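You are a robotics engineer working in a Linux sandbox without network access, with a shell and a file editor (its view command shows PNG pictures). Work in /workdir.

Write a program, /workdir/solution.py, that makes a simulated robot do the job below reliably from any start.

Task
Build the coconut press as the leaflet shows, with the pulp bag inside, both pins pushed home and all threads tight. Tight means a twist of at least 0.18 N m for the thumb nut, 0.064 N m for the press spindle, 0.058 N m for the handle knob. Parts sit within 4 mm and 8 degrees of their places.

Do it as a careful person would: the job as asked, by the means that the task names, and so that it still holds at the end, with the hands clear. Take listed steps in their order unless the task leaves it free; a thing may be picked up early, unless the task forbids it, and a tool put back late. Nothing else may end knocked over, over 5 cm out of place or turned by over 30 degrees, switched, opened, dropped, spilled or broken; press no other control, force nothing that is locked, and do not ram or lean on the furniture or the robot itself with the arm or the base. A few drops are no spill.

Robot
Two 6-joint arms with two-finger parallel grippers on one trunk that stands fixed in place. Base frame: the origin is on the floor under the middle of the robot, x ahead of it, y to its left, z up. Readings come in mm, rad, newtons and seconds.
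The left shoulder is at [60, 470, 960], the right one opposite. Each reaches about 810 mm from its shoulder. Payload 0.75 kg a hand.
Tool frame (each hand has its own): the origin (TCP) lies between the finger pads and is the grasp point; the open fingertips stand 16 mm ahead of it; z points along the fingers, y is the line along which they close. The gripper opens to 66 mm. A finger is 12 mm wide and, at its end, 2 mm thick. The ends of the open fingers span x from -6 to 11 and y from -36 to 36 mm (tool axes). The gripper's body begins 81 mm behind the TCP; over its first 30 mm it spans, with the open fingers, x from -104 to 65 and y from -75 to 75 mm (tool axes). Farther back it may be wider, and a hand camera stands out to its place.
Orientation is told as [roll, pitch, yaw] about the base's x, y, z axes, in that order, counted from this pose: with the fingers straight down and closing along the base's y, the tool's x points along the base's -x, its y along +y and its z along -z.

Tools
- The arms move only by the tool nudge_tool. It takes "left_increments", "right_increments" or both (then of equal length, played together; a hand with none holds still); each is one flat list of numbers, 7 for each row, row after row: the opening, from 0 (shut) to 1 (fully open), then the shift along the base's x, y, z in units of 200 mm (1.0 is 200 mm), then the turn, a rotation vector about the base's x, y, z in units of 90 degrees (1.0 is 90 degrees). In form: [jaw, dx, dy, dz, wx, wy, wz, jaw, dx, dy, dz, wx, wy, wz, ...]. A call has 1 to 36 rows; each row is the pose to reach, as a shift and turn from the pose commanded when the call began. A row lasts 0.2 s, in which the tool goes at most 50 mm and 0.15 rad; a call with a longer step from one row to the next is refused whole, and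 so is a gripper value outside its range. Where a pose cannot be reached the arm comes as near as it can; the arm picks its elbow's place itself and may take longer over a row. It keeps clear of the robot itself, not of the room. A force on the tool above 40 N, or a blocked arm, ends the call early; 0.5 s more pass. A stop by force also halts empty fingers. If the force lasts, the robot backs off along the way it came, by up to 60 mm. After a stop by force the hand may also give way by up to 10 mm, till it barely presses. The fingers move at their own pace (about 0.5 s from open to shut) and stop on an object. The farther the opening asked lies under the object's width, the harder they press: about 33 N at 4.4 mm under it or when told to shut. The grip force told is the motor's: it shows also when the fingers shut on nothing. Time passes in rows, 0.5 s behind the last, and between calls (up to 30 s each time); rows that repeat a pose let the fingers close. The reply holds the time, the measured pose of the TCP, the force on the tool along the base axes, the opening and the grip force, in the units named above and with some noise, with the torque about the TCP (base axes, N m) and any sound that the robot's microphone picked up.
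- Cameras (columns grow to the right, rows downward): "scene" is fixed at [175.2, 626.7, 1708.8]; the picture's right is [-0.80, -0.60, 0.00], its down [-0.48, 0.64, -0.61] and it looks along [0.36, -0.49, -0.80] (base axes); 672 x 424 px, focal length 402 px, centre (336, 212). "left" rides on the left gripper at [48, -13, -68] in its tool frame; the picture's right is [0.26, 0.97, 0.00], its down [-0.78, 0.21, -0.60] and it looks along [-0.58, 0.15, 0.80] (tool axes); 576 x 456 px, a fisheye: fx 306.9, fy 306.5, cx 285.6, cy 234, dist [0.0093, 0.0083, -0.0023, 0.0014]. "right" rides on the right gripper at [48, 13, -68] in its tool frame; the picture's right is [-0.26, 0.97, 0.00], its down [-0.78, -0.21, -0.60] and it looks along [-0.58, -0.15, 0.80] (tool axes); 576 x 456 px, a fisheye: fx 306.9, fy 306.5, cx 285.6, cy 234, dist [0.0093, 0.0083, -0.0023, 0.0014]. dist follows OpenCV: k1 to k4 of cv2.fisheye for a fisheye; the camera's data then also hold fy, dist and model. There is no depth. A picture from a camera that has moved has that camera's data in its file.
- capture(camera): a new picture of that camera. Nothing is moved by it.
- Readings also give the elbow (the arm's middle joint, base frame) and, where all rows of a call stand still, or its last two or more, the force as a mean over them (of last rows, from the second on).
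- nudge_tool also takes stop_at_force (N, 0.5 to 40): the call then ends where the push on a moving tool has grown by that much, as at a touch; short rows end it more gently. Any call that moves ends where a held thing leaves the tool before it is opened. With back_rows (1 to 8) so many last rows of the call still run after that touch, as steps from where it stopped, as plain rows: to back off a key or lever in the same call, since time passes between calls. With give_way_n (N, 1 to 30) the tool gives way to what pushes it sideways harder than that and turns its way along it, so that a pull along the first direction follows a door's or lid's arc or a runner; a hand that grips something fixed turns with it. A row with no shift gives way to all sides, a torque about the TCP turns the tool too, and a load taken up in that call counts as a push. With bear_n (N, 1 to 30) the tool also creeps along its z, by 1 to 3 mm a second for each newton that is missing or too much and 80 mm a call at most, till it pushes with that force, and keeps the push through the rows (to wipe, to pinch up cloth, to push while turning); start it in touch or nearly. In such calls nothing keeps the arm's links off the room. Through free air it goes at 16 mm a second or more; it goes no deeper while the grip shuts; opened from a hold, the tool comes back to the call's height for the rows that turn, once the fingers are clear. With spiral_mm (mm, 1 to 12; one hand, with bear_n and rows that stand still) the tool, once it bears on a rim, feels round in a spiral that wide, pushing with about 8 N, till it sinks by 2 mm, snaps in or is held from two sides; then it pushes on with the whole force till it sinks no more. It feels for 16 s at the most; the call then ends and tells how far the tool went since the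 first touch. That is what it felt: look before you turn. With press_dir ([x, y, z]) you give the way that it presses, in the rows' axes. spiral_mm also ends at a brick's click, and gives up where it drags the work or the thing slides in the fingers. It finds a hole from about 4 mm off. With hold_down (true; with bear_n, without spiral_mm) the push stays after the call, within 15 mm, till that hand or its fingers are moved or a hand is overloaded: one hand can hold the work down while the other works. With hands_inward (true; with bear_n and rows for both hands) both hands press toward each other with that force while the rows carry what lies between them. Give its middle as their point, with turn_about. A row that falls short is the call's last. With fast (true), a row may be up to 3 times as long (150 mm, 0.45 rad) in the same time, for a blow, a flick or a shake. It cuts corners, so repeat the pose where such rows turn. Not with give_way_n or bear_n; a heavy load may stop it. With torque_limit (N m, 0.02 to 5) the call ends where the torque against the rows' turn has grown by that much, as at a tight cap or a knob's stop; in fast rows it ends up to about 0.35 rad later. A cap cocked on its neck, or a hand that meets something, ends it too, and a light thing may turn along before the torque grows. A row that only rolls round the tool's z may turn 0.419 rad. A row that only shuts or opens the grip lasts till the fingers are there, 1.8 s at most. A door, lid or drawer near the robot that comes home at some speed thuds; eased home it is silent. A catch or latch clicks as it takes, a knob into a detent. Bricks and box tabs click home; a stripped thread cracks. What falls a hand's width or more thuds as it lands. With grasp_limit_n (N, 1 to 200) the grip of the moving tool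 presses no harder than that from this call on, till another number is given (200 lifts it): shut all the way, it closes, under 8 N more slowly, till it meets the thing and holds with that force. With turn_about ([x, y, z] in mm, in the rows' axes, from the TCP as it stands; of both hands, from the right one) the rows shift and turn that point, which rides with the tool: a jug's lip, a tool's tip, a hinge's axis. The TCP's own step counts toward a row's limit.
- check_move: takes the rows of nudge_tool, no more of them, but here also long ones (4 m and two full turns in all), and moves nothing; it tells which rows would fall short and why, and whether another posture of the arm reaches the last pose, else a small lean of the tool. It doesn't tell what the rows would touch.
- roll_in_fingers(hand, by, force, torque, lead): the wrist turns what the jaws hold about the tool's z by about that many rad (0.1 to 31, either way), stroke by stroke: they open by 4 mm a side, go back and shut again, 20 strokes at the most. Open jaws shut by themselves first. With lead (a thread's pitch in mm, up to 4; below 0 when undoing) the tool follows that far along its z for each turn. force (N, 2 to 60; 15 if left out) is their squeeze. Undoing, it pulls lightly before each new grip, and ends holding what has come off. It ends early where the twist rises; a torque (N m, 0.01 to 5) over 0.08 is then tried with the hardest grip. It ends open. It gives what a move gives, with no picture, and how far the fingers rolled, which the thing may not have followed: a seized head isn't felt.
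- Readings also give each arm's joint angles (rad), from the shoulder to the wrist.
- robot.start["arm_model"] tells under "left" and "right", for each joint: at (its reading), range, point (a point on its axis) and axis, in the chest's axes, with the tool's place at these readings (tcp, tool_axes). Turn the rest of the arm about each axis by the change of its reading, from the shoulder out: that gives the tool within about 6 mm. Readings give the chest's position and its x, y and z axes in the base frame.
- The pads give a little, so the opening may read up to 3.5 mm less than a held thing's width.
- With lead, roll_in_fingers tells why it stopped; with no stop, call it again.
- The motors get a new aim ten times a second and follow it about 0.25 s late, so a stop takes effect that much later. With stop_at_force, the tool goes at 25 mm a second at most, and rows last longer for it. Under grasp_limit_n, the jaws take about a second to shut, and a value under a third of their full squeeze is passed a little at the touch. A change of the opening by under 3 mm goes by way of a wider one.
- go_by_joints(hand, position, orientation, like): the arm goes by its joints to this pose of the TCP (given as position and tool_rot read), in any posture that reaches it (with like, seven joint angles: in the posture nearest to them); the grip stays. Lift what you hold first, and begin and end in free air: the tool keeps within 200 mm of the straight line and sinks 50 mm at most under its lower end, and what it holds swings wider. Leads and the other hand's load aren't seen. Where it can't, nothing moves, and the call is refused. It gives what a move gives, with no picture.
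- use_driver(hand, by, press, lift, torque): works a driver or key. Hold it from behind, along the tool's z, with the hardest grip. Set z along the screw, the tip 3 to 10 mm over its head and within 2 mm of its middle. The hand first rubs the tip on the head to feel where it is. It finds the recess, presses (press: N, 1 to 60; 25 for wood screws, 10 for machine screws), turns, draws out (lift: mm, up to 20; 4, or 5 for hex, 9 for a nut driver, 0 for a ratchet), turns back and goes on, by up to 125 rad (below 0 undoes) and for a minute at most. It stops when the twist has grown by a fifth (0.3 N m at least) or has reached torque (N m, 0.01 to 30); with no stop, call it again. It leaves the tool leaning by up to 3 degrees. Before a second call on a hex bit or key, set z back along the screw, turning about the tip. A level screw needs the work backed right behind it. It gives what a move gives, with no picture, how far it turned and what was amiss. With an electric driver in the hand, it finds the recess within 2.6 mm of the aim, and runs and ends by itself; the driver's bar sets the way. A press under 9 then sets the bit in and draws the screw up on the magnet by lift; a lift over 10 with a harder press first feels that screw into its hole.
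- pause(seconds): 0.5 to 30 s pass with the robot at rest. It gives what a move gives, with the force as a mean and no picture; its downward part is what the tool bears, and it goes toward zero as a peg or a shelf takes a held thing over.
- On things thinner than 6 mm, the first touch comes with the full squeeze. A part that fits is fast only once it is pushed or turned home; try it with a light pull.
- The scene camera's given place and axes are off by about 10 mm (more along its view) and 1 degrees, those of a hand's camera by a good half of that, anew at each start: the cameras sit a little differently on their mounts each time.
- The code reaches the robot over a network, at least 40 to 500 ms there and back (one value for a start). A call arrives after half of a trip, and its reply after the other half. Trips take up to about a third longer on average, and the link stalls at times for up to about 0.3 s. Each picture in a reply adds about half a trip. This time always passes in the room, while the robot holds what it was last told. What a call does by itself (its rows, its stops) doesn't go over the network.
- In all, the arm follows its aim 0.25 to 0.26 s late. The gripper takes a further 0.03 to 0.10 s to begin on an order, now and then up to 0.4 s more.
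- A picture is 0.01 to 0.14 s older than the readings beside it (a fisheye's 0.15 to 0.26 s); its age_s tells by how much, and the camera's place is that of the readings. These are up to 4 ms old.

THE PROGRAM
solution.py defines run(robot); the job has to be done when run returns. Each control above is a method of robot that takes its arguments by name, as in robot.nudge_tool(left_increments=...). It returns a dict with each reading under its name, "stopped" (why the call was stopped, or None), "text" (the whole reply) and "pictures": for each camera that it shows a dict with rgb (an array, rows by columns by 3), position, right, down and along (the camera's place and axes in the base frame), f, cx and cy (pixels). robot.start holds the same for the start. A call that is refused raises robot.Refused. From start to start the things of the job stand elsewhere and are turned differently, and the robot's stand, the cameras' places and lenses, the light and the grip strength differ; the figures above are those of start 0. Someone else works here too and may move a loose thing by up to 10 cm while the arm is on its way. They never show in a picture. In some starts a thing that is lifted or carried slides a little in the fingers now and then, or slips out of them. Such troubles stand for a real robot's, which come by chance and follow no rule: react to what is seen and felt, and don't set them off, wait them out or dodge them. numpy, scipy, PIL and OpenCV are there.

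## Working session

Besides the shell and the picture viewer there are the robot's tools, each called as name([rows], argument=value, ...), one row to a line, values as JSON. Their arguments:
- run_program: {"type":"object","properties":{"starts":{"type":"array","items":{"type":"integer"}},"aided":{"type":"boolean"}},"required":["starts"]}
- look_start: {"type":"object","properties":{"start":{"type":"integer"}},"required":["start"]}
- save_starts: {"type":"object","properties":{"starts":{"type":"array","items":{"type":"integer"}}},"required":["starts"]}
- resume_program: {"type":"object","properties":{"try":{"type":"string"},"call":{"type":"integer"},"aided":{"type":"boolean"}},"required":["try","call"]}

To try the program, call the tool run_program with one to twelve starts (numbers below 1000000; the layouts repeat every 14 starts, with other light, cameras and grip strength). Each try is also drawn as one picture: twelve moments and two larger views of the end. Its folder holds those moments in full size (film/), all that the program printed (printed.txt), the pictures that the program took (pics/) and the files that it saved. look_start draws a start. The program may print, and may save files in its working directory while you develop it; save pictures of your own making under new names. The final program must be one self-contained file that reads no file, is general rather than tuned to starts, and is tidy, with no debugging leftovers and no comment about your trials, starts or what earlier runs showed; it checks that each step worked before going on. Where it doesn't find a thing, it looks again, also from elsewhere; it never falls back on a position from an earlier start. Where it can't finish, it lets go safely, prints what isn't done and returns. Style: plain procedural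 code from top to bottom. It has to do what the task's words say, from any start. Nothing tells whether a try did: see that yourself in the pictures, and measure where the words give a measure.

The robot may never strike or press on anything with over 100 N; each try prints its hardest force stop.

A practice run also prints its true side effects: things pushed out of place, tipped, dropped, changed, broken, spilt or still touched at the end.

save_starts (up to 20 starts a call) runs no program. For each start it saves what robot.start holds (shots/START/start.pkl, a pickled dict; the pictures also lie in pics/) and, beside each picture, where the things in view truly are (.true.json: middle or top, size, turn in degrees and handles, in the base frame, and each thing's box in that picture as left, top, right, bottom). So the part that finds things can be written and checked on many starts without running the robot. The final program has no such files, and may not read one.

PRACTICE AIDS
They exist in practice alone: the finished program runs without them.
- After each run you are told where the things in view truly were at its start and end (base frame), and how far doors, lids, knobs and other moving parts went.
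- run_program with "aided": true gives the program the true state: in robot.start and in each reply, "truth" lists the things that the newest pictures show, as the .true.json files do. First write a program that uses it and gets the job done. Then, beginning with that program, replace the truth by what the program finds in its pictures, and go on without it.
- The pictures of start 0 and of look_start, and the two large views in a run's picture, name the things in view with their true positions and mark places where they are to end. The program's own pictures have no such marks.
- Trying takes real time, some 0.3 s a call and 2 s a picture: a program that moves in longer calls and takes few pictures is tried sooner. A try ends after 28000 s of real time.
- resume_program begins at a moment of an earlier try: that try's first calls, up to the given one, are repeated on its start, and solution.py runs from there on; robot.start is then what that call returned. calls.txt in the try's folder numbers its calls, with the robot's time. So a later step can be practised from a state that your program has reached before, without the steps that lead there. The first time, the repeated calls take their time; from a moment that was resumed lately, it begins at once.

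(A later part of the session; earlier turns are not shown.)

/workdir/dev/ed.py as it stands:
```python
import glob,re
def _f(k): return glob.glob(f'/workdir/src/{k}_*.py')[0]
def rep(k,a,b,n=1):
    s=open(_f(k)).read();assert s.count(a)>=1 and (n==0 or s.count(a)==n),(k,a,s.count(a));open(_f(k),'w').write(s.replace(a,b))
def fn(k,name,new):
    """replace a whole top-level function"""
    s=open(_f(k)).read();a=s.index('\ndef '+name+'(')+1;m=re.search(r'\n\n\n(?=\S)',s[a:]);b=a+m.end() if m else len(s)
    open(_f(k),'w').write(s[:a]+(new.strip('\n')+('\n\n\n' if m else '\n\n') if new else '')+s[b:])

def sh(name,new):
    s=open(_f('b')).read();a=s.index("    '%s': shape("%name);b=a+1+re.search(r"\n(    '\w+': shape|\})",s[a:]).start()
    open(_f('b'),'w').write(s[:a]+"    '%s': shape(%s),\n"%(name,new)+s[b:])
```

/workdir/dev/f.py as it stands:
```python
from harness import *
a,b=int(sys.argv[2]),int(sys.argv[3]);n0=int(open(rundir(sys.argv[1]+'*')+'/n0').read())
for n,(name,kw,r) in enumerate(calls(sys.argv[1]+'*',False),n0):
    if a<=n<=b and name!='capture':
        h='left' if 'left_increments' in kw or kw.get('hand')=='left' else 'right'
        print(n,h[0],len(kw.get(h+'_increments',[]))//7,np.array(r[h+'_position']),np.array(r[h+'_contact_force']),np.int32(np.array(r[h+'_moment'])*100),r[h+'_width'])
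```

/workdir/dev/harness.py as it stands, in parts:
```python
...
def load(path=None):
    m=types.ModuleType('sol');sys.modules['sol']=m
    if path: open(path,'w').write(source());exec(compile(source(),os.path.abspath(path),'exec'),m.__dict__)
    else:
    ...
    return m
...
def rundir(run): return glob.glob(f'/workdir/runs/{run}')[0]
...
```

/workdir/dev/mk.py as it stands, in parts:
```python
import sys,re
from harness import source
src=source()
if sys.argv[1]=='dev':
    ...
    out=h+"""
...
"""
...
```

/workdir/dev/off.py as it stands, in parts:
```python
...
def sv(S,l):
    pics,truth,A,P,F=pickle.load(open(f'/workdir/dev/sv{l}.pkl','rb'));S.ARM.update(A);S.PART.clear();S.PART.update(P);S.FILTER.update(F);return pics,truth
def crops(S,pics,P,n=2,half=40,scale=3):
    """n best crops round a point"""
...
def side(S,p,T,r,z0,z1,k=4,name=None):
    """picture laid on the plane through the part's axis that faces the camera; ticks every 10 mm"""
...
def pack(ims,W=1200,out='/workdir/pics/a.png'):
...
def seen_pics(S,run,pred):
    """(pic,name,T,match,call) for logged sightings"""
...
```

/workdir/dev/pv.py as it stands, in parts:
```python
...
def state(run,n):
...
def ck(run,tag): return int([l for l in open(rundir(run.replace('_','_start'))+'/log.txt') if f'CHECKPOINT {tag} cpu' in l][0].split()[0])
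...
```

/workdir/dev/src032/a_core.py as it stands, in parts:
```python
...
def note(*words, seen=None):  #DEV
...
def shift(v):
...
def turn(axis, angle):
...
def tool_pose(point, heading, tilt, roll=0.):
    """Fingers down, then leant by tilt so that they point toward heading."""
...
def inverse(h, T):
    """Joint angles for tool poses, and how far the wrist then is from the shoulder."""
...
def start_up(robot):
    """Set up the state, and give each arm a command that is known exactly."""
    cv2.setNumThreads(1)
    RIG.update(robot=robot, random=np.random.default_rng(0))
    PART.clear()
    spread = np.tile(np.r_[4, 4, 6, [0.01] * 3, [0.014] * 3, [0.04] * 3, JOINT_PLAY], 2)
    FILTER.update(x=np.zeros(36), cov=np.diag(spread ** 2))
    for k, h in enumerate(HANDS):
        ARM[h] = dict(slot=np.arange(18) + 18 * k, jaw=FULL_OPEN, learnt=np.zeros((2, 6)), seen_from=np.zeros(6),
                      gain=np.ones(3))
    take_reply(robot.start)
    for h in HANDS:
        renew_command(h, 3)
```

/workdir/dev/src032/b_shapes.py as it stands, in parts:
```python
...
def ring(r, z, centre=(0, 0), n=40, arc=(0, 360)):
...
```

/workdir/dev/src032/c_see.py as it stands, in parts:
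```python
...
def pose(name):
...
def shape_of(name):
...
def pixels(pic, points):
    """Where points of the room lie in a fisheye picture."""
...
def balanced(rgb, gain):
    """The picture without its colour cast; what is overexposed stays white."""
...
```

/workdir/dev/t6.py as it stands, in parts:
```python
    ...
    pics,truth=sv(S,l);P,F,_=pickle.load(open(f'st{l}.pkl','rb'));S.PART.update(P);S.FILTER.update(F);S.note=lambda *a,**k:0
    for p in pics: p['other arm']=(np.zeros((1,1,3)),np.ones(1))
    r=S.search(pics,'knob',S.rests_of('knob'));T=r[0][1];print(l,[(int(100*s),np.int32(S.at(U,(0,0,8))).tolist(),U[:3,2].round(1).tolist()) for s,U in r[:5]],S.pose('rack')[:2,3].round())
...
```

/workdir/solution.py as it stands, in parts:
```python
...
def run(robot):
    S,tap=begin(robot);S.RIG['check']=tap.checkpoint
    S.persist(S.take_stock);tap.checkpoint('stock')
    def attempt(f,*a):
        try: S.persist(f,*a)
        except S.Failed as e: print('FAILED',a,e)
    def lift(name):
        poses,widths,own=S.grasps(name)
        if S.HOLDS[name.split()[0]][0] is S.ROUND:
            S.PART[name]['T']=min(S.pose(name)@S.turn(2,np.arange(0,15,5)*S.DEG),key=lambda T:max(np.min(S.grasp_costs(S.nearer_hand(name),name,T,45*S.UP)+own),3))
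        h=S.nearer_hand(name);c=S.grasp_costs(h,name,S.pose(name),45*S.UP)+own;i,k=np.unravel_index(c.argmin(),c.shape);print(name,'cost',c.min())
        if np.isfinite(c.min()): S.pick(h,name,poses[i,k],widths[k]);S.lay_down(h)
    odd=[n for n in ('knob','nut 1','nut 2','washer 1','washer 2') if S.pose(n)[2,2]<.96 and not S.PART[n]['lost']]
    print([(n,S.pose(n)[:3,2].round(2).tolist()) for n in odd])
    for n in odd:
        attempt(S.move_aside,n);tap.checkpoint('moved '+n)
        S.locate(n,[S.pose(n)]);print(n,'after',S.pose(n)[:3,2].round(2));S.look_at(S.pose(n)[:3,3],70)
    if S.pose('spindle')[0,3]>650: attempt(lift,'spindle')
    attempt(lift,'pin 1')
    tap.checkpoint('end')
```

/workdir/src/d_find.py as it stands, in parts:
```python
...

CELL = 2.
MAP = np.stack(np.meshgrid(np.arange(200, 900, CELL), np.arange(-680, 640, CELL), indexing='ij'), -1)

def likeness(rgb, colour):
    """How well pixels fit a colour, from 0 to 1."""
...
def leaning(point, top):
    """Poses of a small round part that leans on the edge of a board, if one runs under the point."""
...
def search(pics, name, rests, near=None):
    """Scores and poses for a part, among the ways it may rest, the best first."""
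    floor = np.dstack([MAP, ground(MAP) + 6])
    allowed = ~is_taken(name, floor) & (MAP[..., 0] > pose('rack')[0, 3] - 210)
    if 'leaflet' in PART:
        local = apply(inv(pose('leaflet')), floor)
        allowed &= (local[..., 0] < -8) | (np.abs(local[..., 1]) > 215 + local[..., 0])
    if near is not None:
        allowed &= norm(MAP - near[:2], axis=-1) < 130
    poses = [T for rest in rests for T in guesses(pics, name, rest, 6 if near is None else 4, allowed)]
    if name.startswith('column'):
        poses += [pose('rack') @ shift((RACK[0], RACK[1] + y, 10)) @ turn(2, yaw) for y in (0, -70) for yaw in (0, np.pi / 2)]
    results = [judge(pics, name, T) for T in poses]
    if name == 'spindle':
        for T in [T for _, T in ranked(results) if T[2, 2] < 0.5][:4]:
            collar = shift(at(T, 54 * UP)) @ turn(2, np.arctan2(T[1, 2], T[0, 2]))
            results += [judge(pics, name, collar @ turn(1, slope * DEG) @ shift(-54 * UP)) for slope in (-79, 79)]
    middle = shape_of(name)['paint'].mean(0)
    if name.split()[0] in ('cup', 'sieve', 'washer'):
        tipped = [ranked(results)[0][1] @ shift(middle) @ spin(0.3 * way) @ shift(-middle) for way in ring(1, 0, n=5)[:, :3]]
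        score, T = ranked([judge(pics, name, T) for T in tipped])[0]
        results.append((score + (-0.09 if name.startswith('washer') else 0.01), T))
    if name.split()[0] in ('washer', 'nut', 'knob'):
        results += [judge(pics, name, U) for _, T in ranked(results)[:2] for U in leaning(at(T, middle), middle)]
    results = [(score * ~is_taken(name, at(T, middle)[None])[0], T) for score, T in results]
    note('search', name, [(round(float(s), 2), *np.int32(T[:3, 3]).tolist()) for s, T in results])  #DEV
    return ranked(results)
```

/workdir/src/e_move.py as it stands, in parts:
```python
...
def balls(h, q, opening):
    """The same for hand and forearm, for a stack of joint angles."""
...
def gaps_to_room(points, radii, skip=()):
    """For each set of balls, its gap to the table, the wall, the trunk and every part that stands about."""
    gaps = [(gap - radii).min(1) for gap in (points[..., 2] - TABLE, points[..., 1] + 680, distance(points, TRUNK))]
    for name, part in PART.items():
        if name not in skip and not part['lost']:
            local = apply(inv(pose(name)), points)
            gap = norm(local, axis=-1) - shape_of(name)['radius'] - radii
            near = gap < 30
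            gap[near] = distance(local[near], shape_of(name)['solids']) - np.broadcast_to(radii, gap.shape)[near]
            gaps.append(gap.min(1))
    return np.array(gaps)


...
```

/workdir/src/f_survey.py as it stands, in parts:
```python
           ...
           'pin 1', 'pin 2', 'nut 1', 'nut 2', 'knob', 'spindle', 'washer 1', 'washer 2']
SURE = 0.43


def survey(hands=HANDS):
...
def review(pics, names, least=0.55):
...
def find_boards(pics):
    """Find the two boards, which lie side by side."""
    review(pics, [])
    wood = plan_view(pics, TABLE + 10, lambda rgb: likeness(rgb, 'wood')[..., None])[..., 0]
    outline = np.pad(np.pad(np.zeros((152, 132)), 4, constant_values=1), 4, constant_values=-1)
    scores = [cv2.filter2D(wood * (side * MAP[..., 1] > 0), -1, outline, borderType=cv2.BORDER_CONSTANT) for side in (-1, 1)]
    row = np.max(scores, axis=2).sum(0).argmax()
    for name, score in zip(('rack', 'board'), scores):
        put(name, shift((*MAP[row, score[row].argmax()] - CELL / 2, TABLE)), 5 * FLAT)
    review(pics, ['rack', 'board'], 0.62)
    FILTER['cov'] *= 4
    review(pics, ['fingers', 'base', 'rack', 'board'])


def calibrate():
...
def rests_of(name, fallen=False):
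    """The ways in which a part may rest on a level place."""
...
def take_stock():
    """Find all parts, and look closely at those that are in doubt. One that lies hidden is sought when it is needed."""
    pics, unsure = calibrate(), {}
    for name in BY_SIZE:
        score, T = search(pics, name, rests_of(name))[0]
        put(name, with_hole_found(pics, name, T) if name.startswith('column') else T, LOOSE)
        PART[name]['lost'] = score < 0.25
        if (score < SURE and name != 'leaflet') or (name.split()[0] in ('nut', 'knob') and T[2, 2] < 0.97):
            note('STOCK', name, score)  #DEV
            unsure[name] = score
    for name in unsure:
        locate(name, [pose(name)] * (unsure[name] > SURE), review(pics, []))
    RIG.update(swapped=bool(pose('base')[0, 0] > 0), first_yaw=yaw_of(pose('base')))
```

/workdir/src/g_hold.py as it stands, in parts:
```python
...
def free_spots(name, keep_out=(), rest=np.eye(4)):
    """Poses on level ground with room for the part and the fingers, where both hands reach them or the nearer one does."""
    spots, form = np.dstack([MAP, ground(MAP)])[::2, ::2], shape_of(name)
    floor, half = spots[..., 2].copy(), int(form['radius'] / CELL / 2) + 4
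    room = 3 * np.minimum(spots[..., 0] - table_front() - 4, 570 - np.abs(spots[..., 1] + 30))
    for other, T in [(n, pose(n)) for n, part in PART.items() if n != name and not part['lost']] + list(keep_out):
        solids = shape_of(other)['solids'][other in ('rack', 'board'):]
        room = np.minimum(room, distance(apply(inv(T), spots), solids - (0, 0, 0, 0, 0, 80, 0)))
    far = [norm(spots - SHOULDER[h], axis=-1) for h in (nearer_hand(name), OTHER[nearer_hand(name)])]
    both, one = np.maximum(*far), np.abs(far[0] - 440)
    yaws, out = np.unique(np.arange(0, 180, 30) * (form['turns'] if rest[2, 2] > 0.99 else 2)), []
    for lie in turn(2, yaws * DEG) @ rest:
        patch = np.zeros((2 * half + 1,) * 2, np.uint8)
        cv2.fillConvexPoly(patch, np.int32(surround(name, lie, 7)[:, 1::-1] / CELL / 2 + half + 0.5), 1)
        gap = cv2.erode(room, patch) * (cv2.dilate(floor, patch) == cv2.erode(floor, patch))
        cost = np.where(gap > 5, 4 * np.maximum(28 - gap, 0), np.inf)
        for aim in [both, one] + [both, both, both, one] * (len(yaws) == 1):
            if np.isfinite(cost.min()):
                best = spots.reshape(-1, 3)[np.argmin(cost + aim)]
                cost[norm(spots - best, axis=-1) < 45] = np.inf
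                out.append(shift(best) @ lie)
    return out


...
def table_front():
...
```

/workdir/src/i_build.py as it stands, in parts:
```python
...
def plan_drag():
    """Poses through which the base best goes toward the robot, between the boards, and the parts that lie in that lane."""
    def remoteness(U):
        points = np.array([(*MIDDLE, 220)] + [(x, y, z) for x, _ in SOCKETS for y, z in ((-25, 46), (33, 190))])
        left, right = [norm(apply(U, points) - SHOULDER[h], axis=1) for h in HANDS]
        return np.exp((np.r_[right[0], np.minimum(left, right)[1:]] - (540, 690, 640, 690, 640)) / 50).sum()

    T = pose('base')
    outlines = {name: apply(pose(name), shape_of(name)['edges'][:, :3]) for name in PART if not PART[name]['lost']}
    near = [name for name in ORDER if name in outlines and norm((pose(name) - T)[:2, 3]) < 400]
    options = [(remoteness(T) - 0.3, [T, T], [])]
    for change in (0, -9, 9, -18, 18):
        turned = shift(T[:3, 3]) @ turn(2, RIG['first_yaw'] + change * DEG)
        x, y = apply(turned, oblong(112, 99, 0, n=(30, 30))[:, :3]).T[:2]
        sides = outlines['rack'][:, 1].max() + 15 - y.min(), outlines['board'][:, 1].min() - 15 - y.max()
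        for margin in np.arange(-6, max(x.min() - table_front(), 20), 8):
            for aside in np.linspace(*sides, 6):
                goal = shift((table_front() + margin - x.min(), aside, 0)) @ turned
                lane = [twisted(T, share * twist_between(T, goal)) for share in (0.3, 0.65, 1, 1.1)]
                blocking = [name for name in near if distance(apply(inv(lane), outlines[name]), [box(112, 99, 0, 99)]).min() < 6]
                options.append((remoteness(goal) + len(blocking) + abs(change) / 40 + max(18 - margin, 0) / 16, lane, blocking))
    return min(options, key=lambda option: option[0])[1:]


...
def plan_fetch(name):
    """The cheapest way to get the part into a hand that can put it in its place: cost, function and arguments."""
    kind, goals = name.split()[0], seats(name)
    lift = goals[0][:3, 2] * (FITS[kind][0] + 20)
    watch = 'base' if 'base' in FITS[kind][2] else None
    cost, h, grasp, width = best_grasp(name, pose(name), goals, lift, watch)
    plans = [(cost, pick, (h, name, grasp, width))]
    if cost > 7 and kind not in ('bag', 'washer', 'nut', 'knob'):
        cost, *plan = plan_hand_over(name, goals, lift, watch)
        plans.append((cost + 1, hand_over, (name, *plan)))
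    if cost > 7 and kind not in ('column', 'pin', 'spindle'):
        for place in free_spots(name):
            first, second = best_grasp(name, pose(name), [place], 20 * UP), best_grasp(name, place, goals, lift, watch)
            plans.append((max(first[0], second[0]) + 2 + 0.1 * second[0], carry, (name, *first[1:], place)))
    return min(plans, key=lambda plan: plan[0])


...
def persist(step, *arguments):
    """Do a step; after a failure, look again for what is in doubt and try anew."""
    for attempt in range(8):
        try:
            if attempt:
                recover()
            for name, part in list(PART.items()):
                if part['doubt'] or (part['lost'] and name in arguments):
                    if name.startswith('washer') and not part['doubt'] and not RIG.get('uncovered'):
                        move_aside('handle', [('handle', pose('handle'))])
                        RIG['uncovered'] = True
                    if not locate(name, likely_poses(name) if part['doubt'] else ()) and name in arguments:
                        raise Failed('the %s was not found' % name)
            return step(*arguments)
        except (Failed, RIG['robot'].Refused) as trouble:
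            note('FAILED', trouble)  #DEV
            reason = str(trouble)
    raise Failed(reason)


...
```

```bash
cd /workdir/dev; python - <<'E'
from ed import *
rep('e',"points[..., 1] + 680,","points[..., 1] - RIG['wall'],")
rep('a',"RIG.update(robot=robot, random","RIG.update(robot=robot, wall=SHOULDER['right'][1] - 170, random")
rep('f',"""    review(pics, ['fingers', 'base', 'rack', 'board'])
""","""    review(pics, ['fingers', 'base', 'rack', 'board'])
    RIG['front'], RIG['wall'] = pose('rack')[:2, 3] - RACK_FROM_CORNER
""")
rep('f','"""Find the two boards, which lie side by side."""','"""Find the two boards, which lie side by side; they tell where the front of the table and the wall are."""')
rep('f',"SURE = 0.43\n","SURE = 0.43\nRACK_FROM_CORNER = (200, 378)\n")
fn('g','table_front','')
rep('g',"table_front() - 4, 570 - np.abs(spots[..., 1] + 30))","RIG['front'] - 4, 550 - np.abs(spots[..., 1] - RIG['wall'] - 630))")
rep('i',"table_front()","RIG['front']",0)
rep('d',"pose('rack')[0, 3] - 210","RIG['front'] - 10")
rep('f',"[pose(name)] * (unsure[name] > SURE)","[pose(name)] if unsure[name] > SURE else []")
rep('i',"except (Failed, RIG['robot'].Refused) as trouble:","except (Failed, RIG['robot'].Refused, ValueError, IndexError, cv2.error) as trouble:")
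rep('i',"note('FAILED', trouble)  #DEV","note('FAILED', trouble, '' if isinstance(trouble, Failed) else __import__('traceback').format_exc().replace('\\n', '|')[-700:])  #DEV")
s=open('off.py').read().replace("S.FILTER.update(F);return pics,truth","S.FILTER.update(F);S.RIG['front'],S.RIG['wall']=S.pose('rack')[:2,3]-(200,378);return pics,truth");open('off.py','w').write(s)
from off import *
S=load()
for x,y,z,hd,t,r in S.SURVEY+[(260,-430,1050,0,0,0)]:
    c,rad=S.balls('right',S.inverse('right',S.tool_pose((x,y,z),hd*S.DEG,t*S.DEG,r*S.DEG)[None])[0],66);print(int((c[0,:,1]-rad).min()),end=' ')
E
grep -n "def state" -A4 *.py | cut -c1-250; grep "search knob" /workdir/runs/033_start71/log.txt | cut -c1-600
```

```text
-483 -360 -381 -381 -436 -531 -520 -554 -536 -466 -398 -435 -533 pv.py:2:def state(run,n):
pv.py-3-    S=load();restore(S,rundir(run.replace('_','_start'))+f'/ck/{n}.pkl',None);S.note=lambda *a,**k:0;return S
pv.py-4-def plan(S,extra=()):
pv.py-5-    im=np.full((620,900,3),255,np.uint8);uv=lambda p:np.int32(np.c_[260-p[:,1],860-p[:,0]])
pv.py-6-    for n,T,c in [(n,S.pose(n),(0,0,0)) for n,p in S.PART.items() if not p['lost']]+[(n,T,(0,0,255)) for n,T in extra]:
87 186 search knob [(0.71, 452, -114, 741), (0.0, 387, -322, 750), (0.0, 387, -261, 751), (0.24, 460, 468, 737), (0.0, 387, -270, 753), (0.28, 386, -304, 744), (0.49, 450, -100, 753), (0.27, 384, -326, 765), (0.0, 387, -255, 761), (0.0, 387, -305, 767), (0.0, 459, 456, 754), (0.37, 389, -288, 759), (0.69, 451, -117, 745), (0.67, 451, -117, 745)]
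```

```bash
cd /workdir/dev; grep -n "RIG\['wall'\]\|RIG\['front'\]\|table_front" ../src/*.py | cut -c1-150; sed -n '/^def take_stock/,$p' ../src/f_survey.py; head -30 /workdir/solution.py | cut -c1-120 | head -5
```

```text
../src/d_find.py:155:    allowed = ~is_taken(name, floor) & (MAP[..., 0] > RIG['front'] - 10)
../src/e_move.py:56:    gaps = [(gap - radii).min(1) for gap in (points[..., 2] - TABLE, points[..., 1] - RIG['wall'], distance(points, TRUNK))]
../src/f_survey.py:103:    RIG['front'], RIG['wall'] = pose('rack')[:2, 3] - RACK_FROM_CORNER
../src/g_hold.py:234:    room = 3 * np.minimum(spots[..., 0] - RIG['front'] - 4, 550 - np.abs(spots[..., 1] - RIG['wall'] - 630))
../src/i_build.py:79:        for margin in np.arange(-6, max(x.min() - RIG['front'], 20), 8):
../src/i_build.py:81:                goal = shift((RIG['front'] + margin - x.min(), aside, 0)) @ turned
../src/i_build.py:123:        ways[:, 0] = np.maximum(ways[:, 0], RIG['front'] - 12 - (min(nearest) if np.ptp(nearest) > 110 else np.array(nearest)))
def take_stock():
    """Find all parts, and look closely at those that are in doubt. One that lies hidden is sought when it is needed."""
    pics, unsure = calibrate(), {}
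    for name in BY_SIZE:
        score, T = search(pics, name, rests_of(name))[0]
        put(name, with_hole_found(pics, name, T) if name.startswith('column') else T, LOOSE)
        PART[name]['lost'] = score < 0.25
        if (score < SURE and name != 'leaflet') or (name.split()[0] in ('nut', 'knob') and T[2, 2] < 0.97):
            note('STOCK', name, score)  #DEV
            unsure[name] = score
    for name in unsure:
        locate(name, [pose(name)] if unsure[name] > SURE else [], review(pics, []))
    RIG.update(swapped=bool(pose('base')[0, 0] > 0), first_yaw=yaw_of(pose('base')))

import sys;sys.path.insert(0,'/workdir/dev')
from harness import *
@guarded
def run(robot):
    S,tap=begin(robot);S.RIG['check']=tap.checkpoint
```

```bash
cd /workdir/dev; python - <<'E'
from ed import *
rep('f',"""        if (score < SURE and name != 'leaflet') or (name.split()[0] in ('nut', 'knob') and T[2, 2] < 0.97):
""","""        may_lean = name.split()[0] in SMALL and (T[2, 2] < 0.95 or leaning(T[:3, 3], UP))
        if may_lean or (score < SURE and name != 'leaflet'):
""")
rep('d',"if name.split()[0] in ('washer', 'nut', 'knob'):","if name.split()[0] in SMALL:")
rep('d',"CELL = 2.\n","SMALL = ('washer', 'nut', 'knob')\nCELL = 2.\n")
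rep('i',"kind not in ('bag', 'washer', 'nut', 'knob')","kind not in ('bag', *SMALL)")
E
sed -i "s/    if S.pose('spindle')\[0,3\]>650: attempt(lift,'spindle')//; s/    attempt(lift,'pin 1')//" /workdir/solution.py; python mk.py final /tmp/f.py
```

```text
2327 lines
```

run_program(starts=[70,76,84,90,71,81], aided=true)

```text
start 70: the program ran to its end; ended at 402 s after 155 calls; force stops 0; side effects: none; picture: runs/034_start70/film.png
truly, at the start (base frame, mm): press base middle [609.0, 31.0, 775.0], turned 7.0 degrees; square column middle [626.0, -292.0, 839.0], turned -90.0 degrees; locking pin middle [451.0, -262.0, 766.0], turned -90.0 degrees; thick washer middle [700.0, -364.0, 753.0], turned -147.0 degrees; square column middle [626.0, -362.0, 839.0], turned -90.0 degrees; locking pin middle [451.0, -318.0, 766.0], turned -90.0 degrees; thick washer middle [435.0, -2.0, 743.0], turned 174.0 degrees; milk cup middle [381.0, 415.0, 762.0], turned -155.0 degrees; little sieve middle [497.0, 500.0, 752.0], turned 132.0 degrees; spouted pan middle [643.0, 459.0, 759.0], turned 151.0 degrees; drain dish middle [654.0, 244.0, 763.0], turned -90.0 degrees; perforated barrel middle [494.0, 241.0, 785.0], turned 2.0 degrees; pulp bag middle [423.0, 84.0, 767.0], turned -179.0 degrees; pressure disc middle [481.0, 403.0, 770.0], turned -90.0 degrees; cross bar middle [753.0, -333.0, 755.0], turned -60.0 degrees; turning handle middle [564.0, -341.0, 764.0], turned 71.0 degrees
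truly, at the end (base frame, mm): press base middle [609.0, 31.0, 775.0], turned 7.0 degrees; square column middle [626.0, -292.0, 839.0], turned -90.0 degrees; locking pin middle [451.0, -262.0, 766.0], turned -90.0 degrees; thick washer middle [700.0, -364.0, 753.0], turned -147.0 degrees; square column middle [626.0, -362.0, 839.0], turned -90.0 degrees; locking pin middle [451.0, -318.0, 766.0], turned -90.0 degrees; thick washer middle [435.0, -2.0, 743.0], turned 174.0 degrees; milk cup middle [381.0, 415.0, 762.0], turned -155.0 degrees; little sieve middle [497.0, 500.0, 752.0], turned 132.0 degrees; spouted pan middle [643.0, 459.0, 759.0], turned 151.0 degrees; drain dish middle [654.0, 244.0, 763.0], turned -90.0 degrees; perforated barrel middle [494.0, 241.0, 785.0], turned 2.0 degrees; pulp bag middle [423.0, 84.0, 767.0], turned -179.0 degrees; pressure disc middle [481.0, 403.0, 770.0], turned -90.0 degrees; cross bar middle [753.0, -333.0, 755.0], turned -60.0 degrees; turning handle middle [564.0, -341.0, 764.0], turned 71.0 degrees
[('knob', [0.01, 1.0, 0.04])]
knob after [-0.1  0.1  1. ]

start 76: the program ran to its end; ended at 299 s after 122 calls; force stops 0; side effects: none; picture: runs/034_start76/film.png
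truly, at the start (base frame, mm): press base middle [484.0, -22.0, 775.0], turned -3.0 degrees; square column middle [526.0, -342.0, 839.0], turned -90.0 degrees; locking pin middle [351.0, -312.0, 766.0], turned -90.0 degrees; thick washer middle [264.0, -345.0, 743.0], turned -70.0 degrees; square column middle [526.0, -412.0, 839.0], turned -90.0 degrees; locking pin middle [351.0, -368.0, 766.0], turned -90.0 degrees; thick washer middle [315.0, 26.0, 743.0], turned 141.0 degrees; milk cup middle [458.0, 446.0, 756.0], turned -69.0 degrees; little sieve middle [300.0, 110.0, 757.0], turned -171.0 degrees; spouted pan middle [534.0, 340.0, 759.0], turned -90.0 degrees; drain dish middle [554.0, 194.0, 763.0], turned -90.0 degrees; perforated barrel middle [428.0, 188.0, 785.0], turned -90.0 degrees; pulp bag middle [448.0, -198.0, 777.0], turned -130.0 degrees; pressure disc middle [285.0, 317.0, 768.0], turned -8.0 degrees; cross bar middle [659.0, -367.0, 761.0], turned -171.0 degrees; turning handle middle [337.0, -484.0, 753.0], turned -82.0 degrees
truly, at the end (base frame, mm): press base middle [484.0, -22.0, 775.0], turned -3.0 degrees; square column middle [526.0, -342.0, 839.0], turned -90.0 degrees; locking pin middle [351.0, -312.0, 766.0], turned -90.0 degrees; thick washer middle [264.0, -345.0, 743.0], turned -70.0 degrees; square column middle [526.0, -412.0, 839.0], turned -90.0 degrees; locking pin middle [351.0, -368.0, 766.0], turned -90.0 degrees; thick washer middle [315.0, 26.0, 743.0], turned 141.0 degrees; milk cup middle [458.0, 446.0, 756.0], turned -69.0 degrees; little sieve middle [300.0, 110.0, 757.0], turned -171.0 degrees; spouted pan middle [534.0, 340.0, 759.0], turned -90.0 degrees; drain dish middle [554.0, 194.0, 763.0],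 turned -90.0 degrees; perforated barrel middle [428.0, 188.0, 785.0], turned -90.0 degrees; pulp bag middle [448.0, -198.0, 777.0], turned -130.0 degrees; pressure disc middle [285.0, 317.0, 768.0], turned -8.0 degrees; cross bar middle [659.0, -367.0, 761.0], turned -171.0 degrees; turning handle middle [337.0, -484.0, 753.0], turned -82.0 degrees
[('knob', [1.0, -0.04, 0.02])]
FAILED ('knob',) the knob cannot be moved aside
knob after [-0.2 -0.5  0.8]

start 84: the program ran to its end; ended at 422 s after 157 calls; force stops 0; side effects: none; picture: runs/034_start84/film.png
truly, at the start (base frame, mm): press base middle [609.0, 31.0, 775.0], turned 7.0 degrees; square column middle [626.0, -292.0, 839.0], turned -90.0 degrees; locking pin middle [451.0, -262.0, 766.0], turned -90.0 degrees; thick washer middle [700.0, -364.0, 753.0], turned -147.0 degrees; square column middle [626.0, -362.0, 839.0], turned -90.0 degrees; locking pin middle [451.0, -318.0, 766.0], turned -90.0 degrees; thick washer middle [435.0, -2.0, 743.0], turned 174.0 degrees; milk cup middle [381.0, 415.0, 762.0], turned -155.0 degrees; little sieve middle [497.0, 500.0, 752.0], turned 132.0 degrees; spouted pan middle [643.0, 458.0, 759.0], turned 151.0 degrees; drain dish middle [654.0, 244.0, 763.0], turned -90.0 degrees; perforated barrel middle [494.0, 241.0, 785.0], turned 2.0 degrees; pulp bag middle [423.0, 84.0, 767.0], turned -179.0 degrees; pressure disc middle [481.0, 403.0, 770.0], turned -90.0 degrees; cross bar middle [753.0, -333.0, 755.0], turned -60.0 degrees; turning handle middle [564.0, -341.0, 764.0], turned 71.0 degrees
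truly, at the end (base frame, mm): press base middle [609.0, 31.0, 775.0], turned 7.0 degrees; square column middle [626.0, -292.0, 839.0], turned -90.0 degrees; thick washer middle [700.0, -364.0, 753.0], turned -147.0 degrees; square column middle [626.0, -362.0, 839.0], turned -90.0 degrees; locking pin middle [451.0, -318.0, 766.0], turned -90.0 degrees; thick washer middle [435.0, -2.0, 743.0], turned 174.0 degrees; milk cup middle [381.0, 415.0, 762.0], turned -155.0 degrees; little sieve middle [497.0, 500.0, 752.0], turned 132.0 degrees; spouted pan middle [643.0, 458.0, 759.0], turned 151.0 degrees; drain dish middle [654.0, 244.0, 763.0], turned -90.0 degrees; perforated barrel middle [494.0, 241.0, 785.0], turned 2.0 degrees; pulp bag middle [423.0, 84.0, 767.0], turned -179.0 degrees; pressure disc middle [481.0, 403.0, 770.0], turned -90.0 degrees; cross bar middle [753.0, -333.0, 755.0], turned -60.0 degrees; turning handle middle [564.0, -341.0, 764.0], turned 71.0 degrees; thumb nut middle [464.0, -437.0, 747.0], turned -78.0 degrees
[('knob', [-0.0, 1.0, 0.03])]
knob after [-0.  -0.1  1. ]

start 90: the program ran to its end; ended at 339 s after 133 calls; force stops 0; side effects: none; picture: runs/034_start90/film.png
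truly, at the start (base frame, mm): press base middle [484.0, -22.0, 775.0], turned -3.0 degrees; square column middle [526.0, -342.0, 839.0], turned -90.0 degrees; locking pin middle [351.0, -312.0, 766.0], turned -90.0 degrees; thick washer middle [264.0, -345.0, 743.0], turned -70.0 degrees; square column middle [526.0, -412.0, 839.0], turned -90.0 degrees; locking pin middle [351.0, -368.0, 766.0], turned -90.0 degrees; thick washer middle [315.0, 26.0, 743.0], turned 141.0 degrees; milk cup middle [458.0, 446.0, 756.0], turned -69.0 degrees; little sieve middle [300.0, 110.0, 757.0], turned -171.0 degrees; spouted pan middle [534.0, 340.0, 759.0], turned -90.0 degrees; drain dish middle [554.0, 194.0, 763.0], turned -90.0 degrees; perforated barrel middle [428.0, 188.0, 785.0], turned -90.0 degrees; pulp bag middle [448.0, -198.0, 777.0], turned -130.0 degrees; pressure disc middle [285.0, 317.0, 768.0], turned -8.0 degrees; cross bar middle [659.0, -367.0, 761.0], turned -171.0 degrees; turning handle middle [337.0, -484.0, 753.0], turned -82.0 degrees
truly, at the end (base frame, mm): press base middle [484.0, -22.0, 775.0], turned -3.0 degrees; square column middle [526.0, -342.0, 839.0], turned -90.0 degrees; locking pin middle [351.0, -312.0, 766.0], turned -90.0 degrees; thick washer middle [264.0, -345.0, 743.0], turned -70.0 degrees; square column middle [526.0, -412.0, 839.0], turned -90.0 degrees; locking pin middle [351.0, -368.0, 766.0], turned -90.0 degrees; milk cup middle [458.0, 446.0, 756.0], turned -69.0 degrees; little sieve middle [300.0, 110.0, 757.0], turned -171.0 degrees; spouted pan middle [534.0, 340.0, 759.0], turned -90.0 degrees; drain dish middle [554.0, 194.0, 763.0], turned -90.0 degrees; perforated barrel middle [428.0, 188.0, 785.0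], turned -90.0 degrees; pulp bag middle [448.0, -198.0, 777.0], turned -130.0 degrees; pressure disc middle [285.0, 317.0, 768.0], turned -8.0 degrees; cross bar middle [659.0, -367.0, 761.0], turned -171.0 degrees; turning handle middle [337.0, -484.0, 753.0], turned -82.0 degrees; thumb nut middle [671.0, -169.0, 747.0], turned 87.0 degrees
[('knob', [-0.19, -0.42, 0.89])]
knob after [-0.5 -0.9 -0. ]

start 71: the program ran to its end; ended at 473 s after 178 calls; force stops 0; side effects: none; picture: runs/034_start71/film.png
truly, at the start (base frame, mm): press base middle [516.0, 42.0, 775.0], turned -90.0 degrees; square column middle [576.0, -292.0, 839.0], turned -90.0 degrees; locking pin middle [401.0, -262.0, 766.0], turned -90.0 degrees; thick washer middle [373.0, -406.0, 750.0], turned -167.0 degrees; square column middle [576.0, -362.0, 839.0], turned -90.0 degrees; locking pin middle [401.0, -318.0, 766.0], turned -90.0 degrees; thick washer middle [387.0, -299.0, 753.0], turned -89.0 degrees; milk cup middle [369.0, 61.0, 756.0], turned -83.0 degrees; little sieve middle [451.0, 500.0, 752.0], turned -160.0 degrees; spouted pan middle [601.0, 409.0, 759.0], turned -106.0 degrees; drain dish middle [604.0, 244.0, 763.0], turned -90.0 degrees; perforated barrel middle [349.0, 245.0, 785.0], turned -161.0 degrees; pulp bag middle [335.0, -128.0, 776.0], turned 160.0 degrees; pressure disc middle [339.0, 385.0, 769.0], turned 7.0 degrees; cross bar middle [680.0, -151.0, 755.0], turned -85.0 degrees; turning handle middle [311.0, -288.0, 746.0], turned 86.0 degrees
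truly, at the end (base frame, mm): press base middle [516.0, 42.0, 775.0], turned -90.0 degrees; square column middle [576.0, -292.0, 839.0], turned -90.0 degrees; locking pin middle [401.0, -262.0, 766.0], turned -90.0 degrees; thick washer middle [437.0, -440.0, 743.0], turned -178.0 degrees; square column middle [576.0, -362.0, 839.0], turned -90.0 degrees; locking pin middle [401.0, -318.0, 766.0], turned -90.0 degrees; thick washer middle [387.0, -299.0, 753.0], turned -89.0 degrees; milk cup middle [369.0, 61.0, 756.0], turned -83.0 degrees; little sieve middle [451.0, 500.0, 752.0], turned -160.0 degrees; spouted pan middle [601.0, 409.0, 759.0], turned -106.0 degrees; drain dish middle [604.0, 244.0, 763.0], turned -90.0 degrees; perforated barrel middle [349.0, 245.0, 785.0], turned -161.0 degrees; pulp bag middle [335.0, -128.0, 776.0], turned 160.0 degrees; pressure disc middle [339.0, 385.0, 769.0], turned 7.0 degrees; cross bar middle [680.0, -151.0, 755.0], turned -85.0 degrees; turning handle middle [311.0, -288.0, 746.0], turned 86.0 degrees
[('knob', [0.03, 0.6, 0.8]), ('washer 2', [0.0, -0.77, 0.64])]
knob after [0.1 0.1 1. ]
washer 2 after [ 0. -0.  1.]

start 81: the program ran to its end; ended at 345 s after 153 calls; force stops 0; side effects: none; picture: runs/034_start81/film.png
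truly, at the start (base frame, mm): press base middle [603.0, 29.0, 775.0], turned -13.0 degrees; square column middle [626.0, -292.0, 839.0], turned -90.0 degrees; locking pin middle [451.0, -262.0, 766.0], turned -90.0 degrees; thick washer middle [544.0, -147.0, 753.0], turned -13.0 degrees; square column middle [626.0, -362.0, 839.0], turned -90.0 degrees; locking pin middle [451.0, -318.0, 766.0], turned -90.0 degrees; thick washer middle [717.0, -474.0, 743.0], turned -19.0 degrees; milk cup middle [379.0, 408.0, 762.0], turned -23.0 degrees; little sieve middle [409.0, 203.0, 762.0], turned 110.0 degrees; spouted pan middle [650.0, 471.0, 757.0], turned -75.0 degrees; drain dish middle [654.0, 244.0, 763.0], turned -90.0 degrees; perforated barrel middle [535.0, 261.0, 785.0], turned -174.0 degrees; pulp bag middle [420.0, -166.0, 777.0], turned 15.0 degrees; pressure disc middle [494.0, 493.0, 765.0], turned -118.0 degrees; cross bar middle [691.0, -262.0, 767.0], turned -90.0 degrees; turning handle middle [458.0, -461.0, 746.0], turned -68.0 degrees
truly, at the end (base frame, mm): press base middle [603.0, 29.0, 775.0], turned -13.0 degrees; square column middle [626.0, -292.0, 839.0], turned -90.0 degrees; locking pin middle [451.0, -262.0, 766.0], turned -90.0 degrees; thick washer middle [544.0, -147.0, 753.0], turned -13.0 degrees; square column middle [626.0, -362.0, 839.0], turned -90.0 degrees; locking pin middle [451.0, -318.0, 766.0], turned -90.0 degrees; thick washer middle [717.0, -474.0, 743.0], turned -19.0 degrees; milk cup middle [379.0, 408.0, 762.0], turned -23.0 degrees; little sieve middle [409.0, 203.0, 762.0], turned 110.0 degrees; spouted pan middle [650.0, 471.0, 757.0], turned -75.0 degrees; drain dish middle [654.0, 244.0, 763.0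], turned -90.0 degrees; perforated barrel middle [535.0, 261.0, 785.0], turned -174.0 degrees; pulp bag middle [420.0, -166.0, 777.0], turned 15.0 degrees; pressure disc middle [494.0, 493.0, 765.0], turned -118.0 degrees; cross bar middle [691.0, -262.0, 767.0], turned -90.0 degrees; turning handle middle [458.0, -461.0, 746.0], turned -68.0 degrees
[('knob', [-0.56, 0.12, 0.82])]
knob after [0.  0.1 1. ]
```

```bash
cd /workdir/dev; for s in 70 84 76 90; do echo == $s; ./L 034_$s 84 200 'STOCK knob|LOCATE knob|KNOB|grip|FAIL|SWIV' | uniq | cut -c1-110 | head -14; done; python v.py 034_76:88,90,92,94 2>&1 | tail -2
```

```text
== 70
88 STOCK knob 0.72
107 LOCATE knob 0.58 [490.4 -111.8 751.5] 0.09
112 KNOB HOLE 0.88 0.01 [0. 1. 0.]
131 grip knob 22.70 24 [2.4 -0. 0.3]
153 LOCATE knob 0.70 [392.2 13.5 740.7] 0.98
== 84
88 STOCK knob 0.66
107 LOCATE knob 0.70 [489.1 -114.3 752.] 0.06
112 KNOB HOLE 0.91 0.02 [-0. 1. 0.]
132 grip knob 22.90 24 [1.3 -0. 0.4]
155 LOCATE knob 0.74 [394.5 12. 740.1] 1.00
== 76
86 STOCK knob 0.75
97 LOCATE knob 0.50 [579.8 -466. 751.9] -0.02
102 KNOB HOLE 0.09 0.26 [-1. 0. -0.]
102 FAILED the knob cannot be moved aside 
103 FAILED the knob cannot be moved aside 
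104 FAILED the knob cannot be moved aside 
105 FAILED the knob cannot be moved aside 
106 FAILED the knob cannot be moved aside 
107 FAILED the knob cannot be moved aside 
108 FAILED the knob cannot be moved aside 
109 FAILED the knob cannot be moved aside 
120 LOCATE knob 0.58 [569.9 -458.9 745.6] 0.85
== 90
86 STOCK knob 0.66
97 LOCATE knob 0.60 [571. -458.6 743.4] 0.89
106 grip knob 25.40 24 [0. -0. 0.2]
126 LOCATE knob 0.61 [434.6 -545.6 752.8] -0.02
131 KNOB HOLE 0.00 0.57 [0.4 0.9 0.]
```

```bash
cd /workdir/dev; cat > t7.py <<'E'
from pv import *
import re
D=[]
for r in ('70','84','76','90','71','81'):
    run='034_'+r;S=state(run,ck(run,'stock'));R=run.replace('_','_start')
    P={}
    for p,n,T,m,c in seen_pics(S,R,lambda s:True): P[c]=dict(p,**{'other arm':(np.zeros((1,1,3)),np.ones(1))});P[c]['rgb']=S.balanced(p['rgb'],S.ARM[p['hand']]['gain'])
    for l in open(rundir(R)+'/log.txt'):
        m=re.match(r'(\d+) \d+ +LOCATE (knob|nut \d|washer \d) ([\d.]+) \[(.*)\] (.*)',l)
        if m:
            c=int(m[1]);pics=[P[k] for k in sorted(P) if k<=c][-4:];D.append((run,c,m[2],np.array(m[4].split(),float),pics,pickle.dumps((S.PART,S.ARM,S.FILTER))))
pickle.dump(D,open('kd.pkl','wb'));print([(d[0],d[1],d[2]) for d in D])
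ims=[]
for d in D:
    if d[2]=='knob' and d[0][-2:] in('76','90','70'): ims+=crops(S,d[4],d[3]+(0,0,4),4,24,3)
pack(ims,8*144)
E
python t7.py
```

```text
Traceback (most recent call last):
  File "/workdir/dev/t7.py", line 7, in <module>
    for p,n,T,m,c in seen_pics(S,R,lambda s:True): P[c]=dict(p,**{'other arm':(np.zeros((1,1,3)),np.ones(1))});P[c]['rgb']=S.balanced(p['rgb'],S.ARM[p['hand']]['gain'])
                     ^^^^^^^^^
NameError: name 'seen_pics' is not defined
```

View /workdir/pics/a.png

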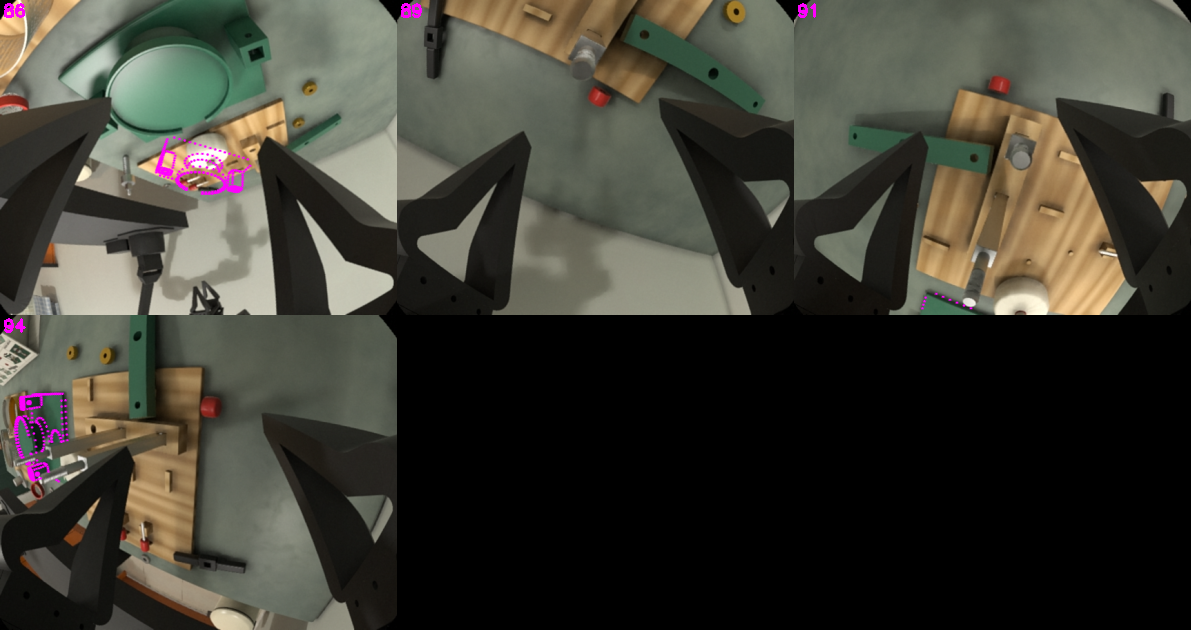

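```bash
cd /workdir/dev; sed -i '1a from off import *' t7.py; python t7.py; cat > t8.py <<'E'
from off import *
S=load();S.note=lambda *a,**k:0
for run,c,name,P0,pics,st in pickle.load(open('kd.pkl','rb')):
    P,A,F=pickle.loads(st);S.PART.update(P);S.ARM.update(A);S.FILTER.update(F);S.RIG['front'],S.RIG['wall']=S.pose('rack')[:2,3]-(200,378);t0=time.time()
    sc,T=S.search(pics,name,S.rests_of(name,True),P0)[0]
    mid=S.UP*S.shape_of(name)['level']/2
    R=[S.turn(2,y*S.DEG)@S.turn(1,t*S.DEG) for t,n,full in((0,1,360),(17,6,360),(35,12,360),(52,12,360),(90,12,180)) for y in np.arange(n)*full/n]
    cov=np.diag([2.5,2.5,2.5,.01,.01,.01])**2
    M=np.array([[S.fit([p],name,S.shift(S.at(T,mid))@U@S.shift(-mid),cov)[2] for p in pics] for U in R]);m=M.mean(1);k=m.argmax()
    far=[j for j in np.argsort(-m) if abs(R[j][:3,2]@R[k][:3,2])<.85][0]
    print(run,c,name,'%.2f'%sc,T[:3,2].round(1),'->','%.2f'%m[k],R[k][:3,2].round(1),'next %.2f'%m[far],R[far][:3,2].round(1),round(time.time()-t0))
E
python t8.py
```

```text
[('034_70', 97, 'nut 2'), ('034_70', 107, 'knob'), ('034_70', 153, 'knob'), ('034_84', 97, 'nut 2'), ('034_84', 107, 'knob'), ('034_84', 155, 'knob'), ('034_76', 97, 'knob'), ('034_76', 120, 'knob'), ('034_90', 97, 'knob'), ('034_90', 126, 'knob'), ('034_71', 98, 'knob'), ('034_71', 107, 'washer 2'), ('034_71', 141, 'knob'), ('034_71', 175, 'washer 2'), ('034_81', 96, 'knob'), ('034_81', 120, 'knob'), ('034_81', 150, 'knob')]
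034_70 97 nut 2 0.80 [0. 0. 1.] -> 0.85 [0. 0. 1.] next 0.62 [-0.8  0.   0.6] 3
034_70 107 knob 0.57 [0.  0.1 1. ] -> 0.64 [0. 1. 0.] next 0.59 [ 0.1 -0.3  1. ] 2
034_70 153 knob 0.69 [ 0.  -0.1  1. ] -> 0.72 [0. 0. 1.] next 0.61 [0.3 0.5 0.8] 2
034_84 97 nut 2 0.82 [ 0. -0.  1.] -> 0.84 [0. 0. 1.] next 0.61 [-0.8  0.   0.6] 3
034_84 107 knob 0.59 [ 0.1 -0.   1. ] -> 0.78 [0. 1. 0.] next 0.65 [ 0.1 -0.3  1. ] 2
034_84 155 knob 0.70 [-0.  -0.1  1. ] -> 0.74 [0. 0. 1.] next 0.67 [0.  0.6 0.8] 2
034_76 97 knob 0.55 [-0.1 -0.5  0.9] -> 0.67 [0. 1. 0.] next 0.63 [-0.3 -0.5  0.8] 2
034_76 120 knob 0.55 [-0.1 -0.5  0.9] -> 0.65 [0. 1. 0.] next 0.64 [0.8 0.  0.6] 3
034_90 97 knob 0.53 [-0.1 -0.1  1. ] -> 0.64 [0. 1. 0.] next 0.64 [0.8 0.  0.6] 2
034_90 126 knob 0.53 [-0.1  0.   1. ] -> 0.77 [0.5 0.9 0. ] next 0.62 [ 0.7 -0.4  0.6] 2
034_71 98 knob 0.72 [0.  0.6 0.8] -> 0.76 [-0.1  0.3  1. ] next 0.65 [0.  0.8 0.6] 3
034_71 107 washer 2 0.62 [ 0.  -0.8  0.6] -> 0.78 [-0.  -0.8  0.6] next 0.67 [0.1 0.3 1. ] 2
034_71 141 knob 0.68 [-0.   0.1  1. ] -> 0.77 [0. 0. 1.] next 0.58 [-0.3  0.5  0.8] 2
034_71 175 washer 2 0.62 [0. 0. 1.] -> 0.92 [0. 0. 1.] next 0.58 [-0.5  0.3  0.8] 2
034_81 96 knob 0.74 [-0.5  0.1  0.8] -> 0.77 [-0.6  0.   0.8] next 0.62 [ 0.7 -0.4  0.6] 2
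034_81 120 knob 0.65 [0.  0.1 1. ] -> 0.74 [0. 0. 1.] next 0.62 [-0.6  0.   0.8] 2
034_81 150 knob 0.72 [0.  0.1 1. ] -> 0.72 [0.1 0.3 1. ] next 0.64 [-0.1 -0.3  1. ] 2
```

```bash
cd /workdir/dev; cat > t9.py <<'E'
from off import *
S=load();S.note=lambda *a,**k:0
def misfit(pic,centre,axes):
    """widths of the red patch, across the line of sight, less those of the knob"""
    look=centre-pic['camera'][:3,3];plane=np.linalg.svd(look[None])[2][1:]
    grid=np.stack(np.meshgrid(*[np.arange(-24,24.1,.25)]*2),-1)
    red=S.likeness(cv2.remap(pic['rgb'],np.float32(S.pixels(pic,centre+grid@plane)),None,cv2.INTER_LINEAR),'red')>.5
    ways=S.ring(1,0,n=18,arc=(0,180))[:,:2];cos=np.abs(axes@(ways@plane).T)
    d=np.ptp(grid[red]@ways.T,axis=0)-(H*cos+D*np.sqrt(1-cos**2)+24-D)
    return d.std(1),d.mean(1)
axes=np.array([(S.turn(2,y*S.DEG)@S.turn(1,t*S.DEG))[:3,2] for t in (0,20,35,50,90) for y in np.arange(0,360,10)])
for H,D in ((13.5,21.5),):
  for run,c,name,P0,pics,st in pickle.load(open('kd.pkl','rb')):
    if name!='knob': continue
    P,A,F=pickle.loads(st);S.PART.update(P);S.ARM.update(A);S.FILTER.update(F);S.RIG['front'],S.RIG['wall']=S.pose('rack')[:2,3]-(200,378);t0=time.time()
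    sc,T=S.search(pics,name,S.rests_of(name,True),P0)[0]
    M=np.array([misfit(p,S.at(T,8*S.UP),axes) for p in pics]);m=M[:,0].mean(0);k=m.argmin();far=[j for j in np.argsort(m) if abs(axes[j]@axes[k])<.85][0]
    print(run,c,'%.2f'%m[k],axes[k].round(1),'next %.2f'%m[far],axes[far].round(1),M[:,0,k].round(1),M[:,1,k].round(1))
E
python t9.py
```

```text
034_70 107 0.50 [-0. -1.  0.] next 1.23 [-0.3 -0.2  0.9] [0.5 0.4 0.4 0.6] [-0.3  0.5 -0.8 -0.7]
034_70 153 0.40 [0. 0. 1.] next 1.24 [ 0.2 -0.5  0.8] [0.3 0.5 0.3 0.5] [-0.4 -1.3 -0.4 -0.9]
034_84 107 0.46 [-0. -1.  0.] next 1.18 [-0.2 -0.3  0.9] [0.5 0.5 0.4 0.5] [-0.4  0.5 -0.5 -0.6]
034_84 155 0.35 [0. 0. 1.] next 1.55 [ 0.2 -1.   0. ] [0.3 0.4 0.3 0.4] [-0.6 -1.  -0.6 -0.6]
034_76 97 0.56 [0. 1. 0.] next 1.36 [-0.5  0.2  0.8] [0.5 0.4 0.7 0.7] [-0.2 -0.2  1.3 -1.1]
034_76 120 0.70 [0. 1. 0.] next 1.45 [0.3 0.1 0.9] [0.5 0.7 0.6 1. ] [-0.2  1.2 -0.1  0.3]
034_90 97 0.62 [0. 1. 0.] next 1.32 [-0.5  0.2  0.8] [0.5 0.5 0.9 0.7] [ 0.1 -0.3  1.9 -0.9]
034_90 126 0.71 [0.5 0.9 0. ] next 1.16 [-0.6  0.5  0.6] [0.7 0.8 0.7 0.6] [ 0.2  0.1 -0.4 -0. ]
034_71 98 0.46 [0.  0.6 0.8] next 1.22 [-0.3 -0.2  0.9] [0.4 0.4 0.3 0.8] [ 0.2  0.   0.1 -0.9]
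034_71 141 0.48 [0. 0. 1.] next 0.87 [-0.5  0.6  0.6] [0.3 0.5 0.6 0.5] [-0.  -0.4 -0.2  0. ]
034_81 96 0.55 [-0.6  0.   0.8] next 1.31 [-0.1 -0.3  0.9] [0.6 0.3 0.5 0.8] [ 0.1 -0.1  0.3 -0.3]
034_81 120 0.61 [0. 0. 1.] next 1.20 [ 0.2 -0.5  0.8] [0.8 0.9 0.3 0.4] [-1.3 -0.1 -0.2 -1.3]
034_81 150 0.41 [0. 0. 1.] next 0.86 [ 0.1 -0.6  0.8] [0.3 0.5 0.5 0.3] [-0.  -0.4 -0.2  0.2]
```

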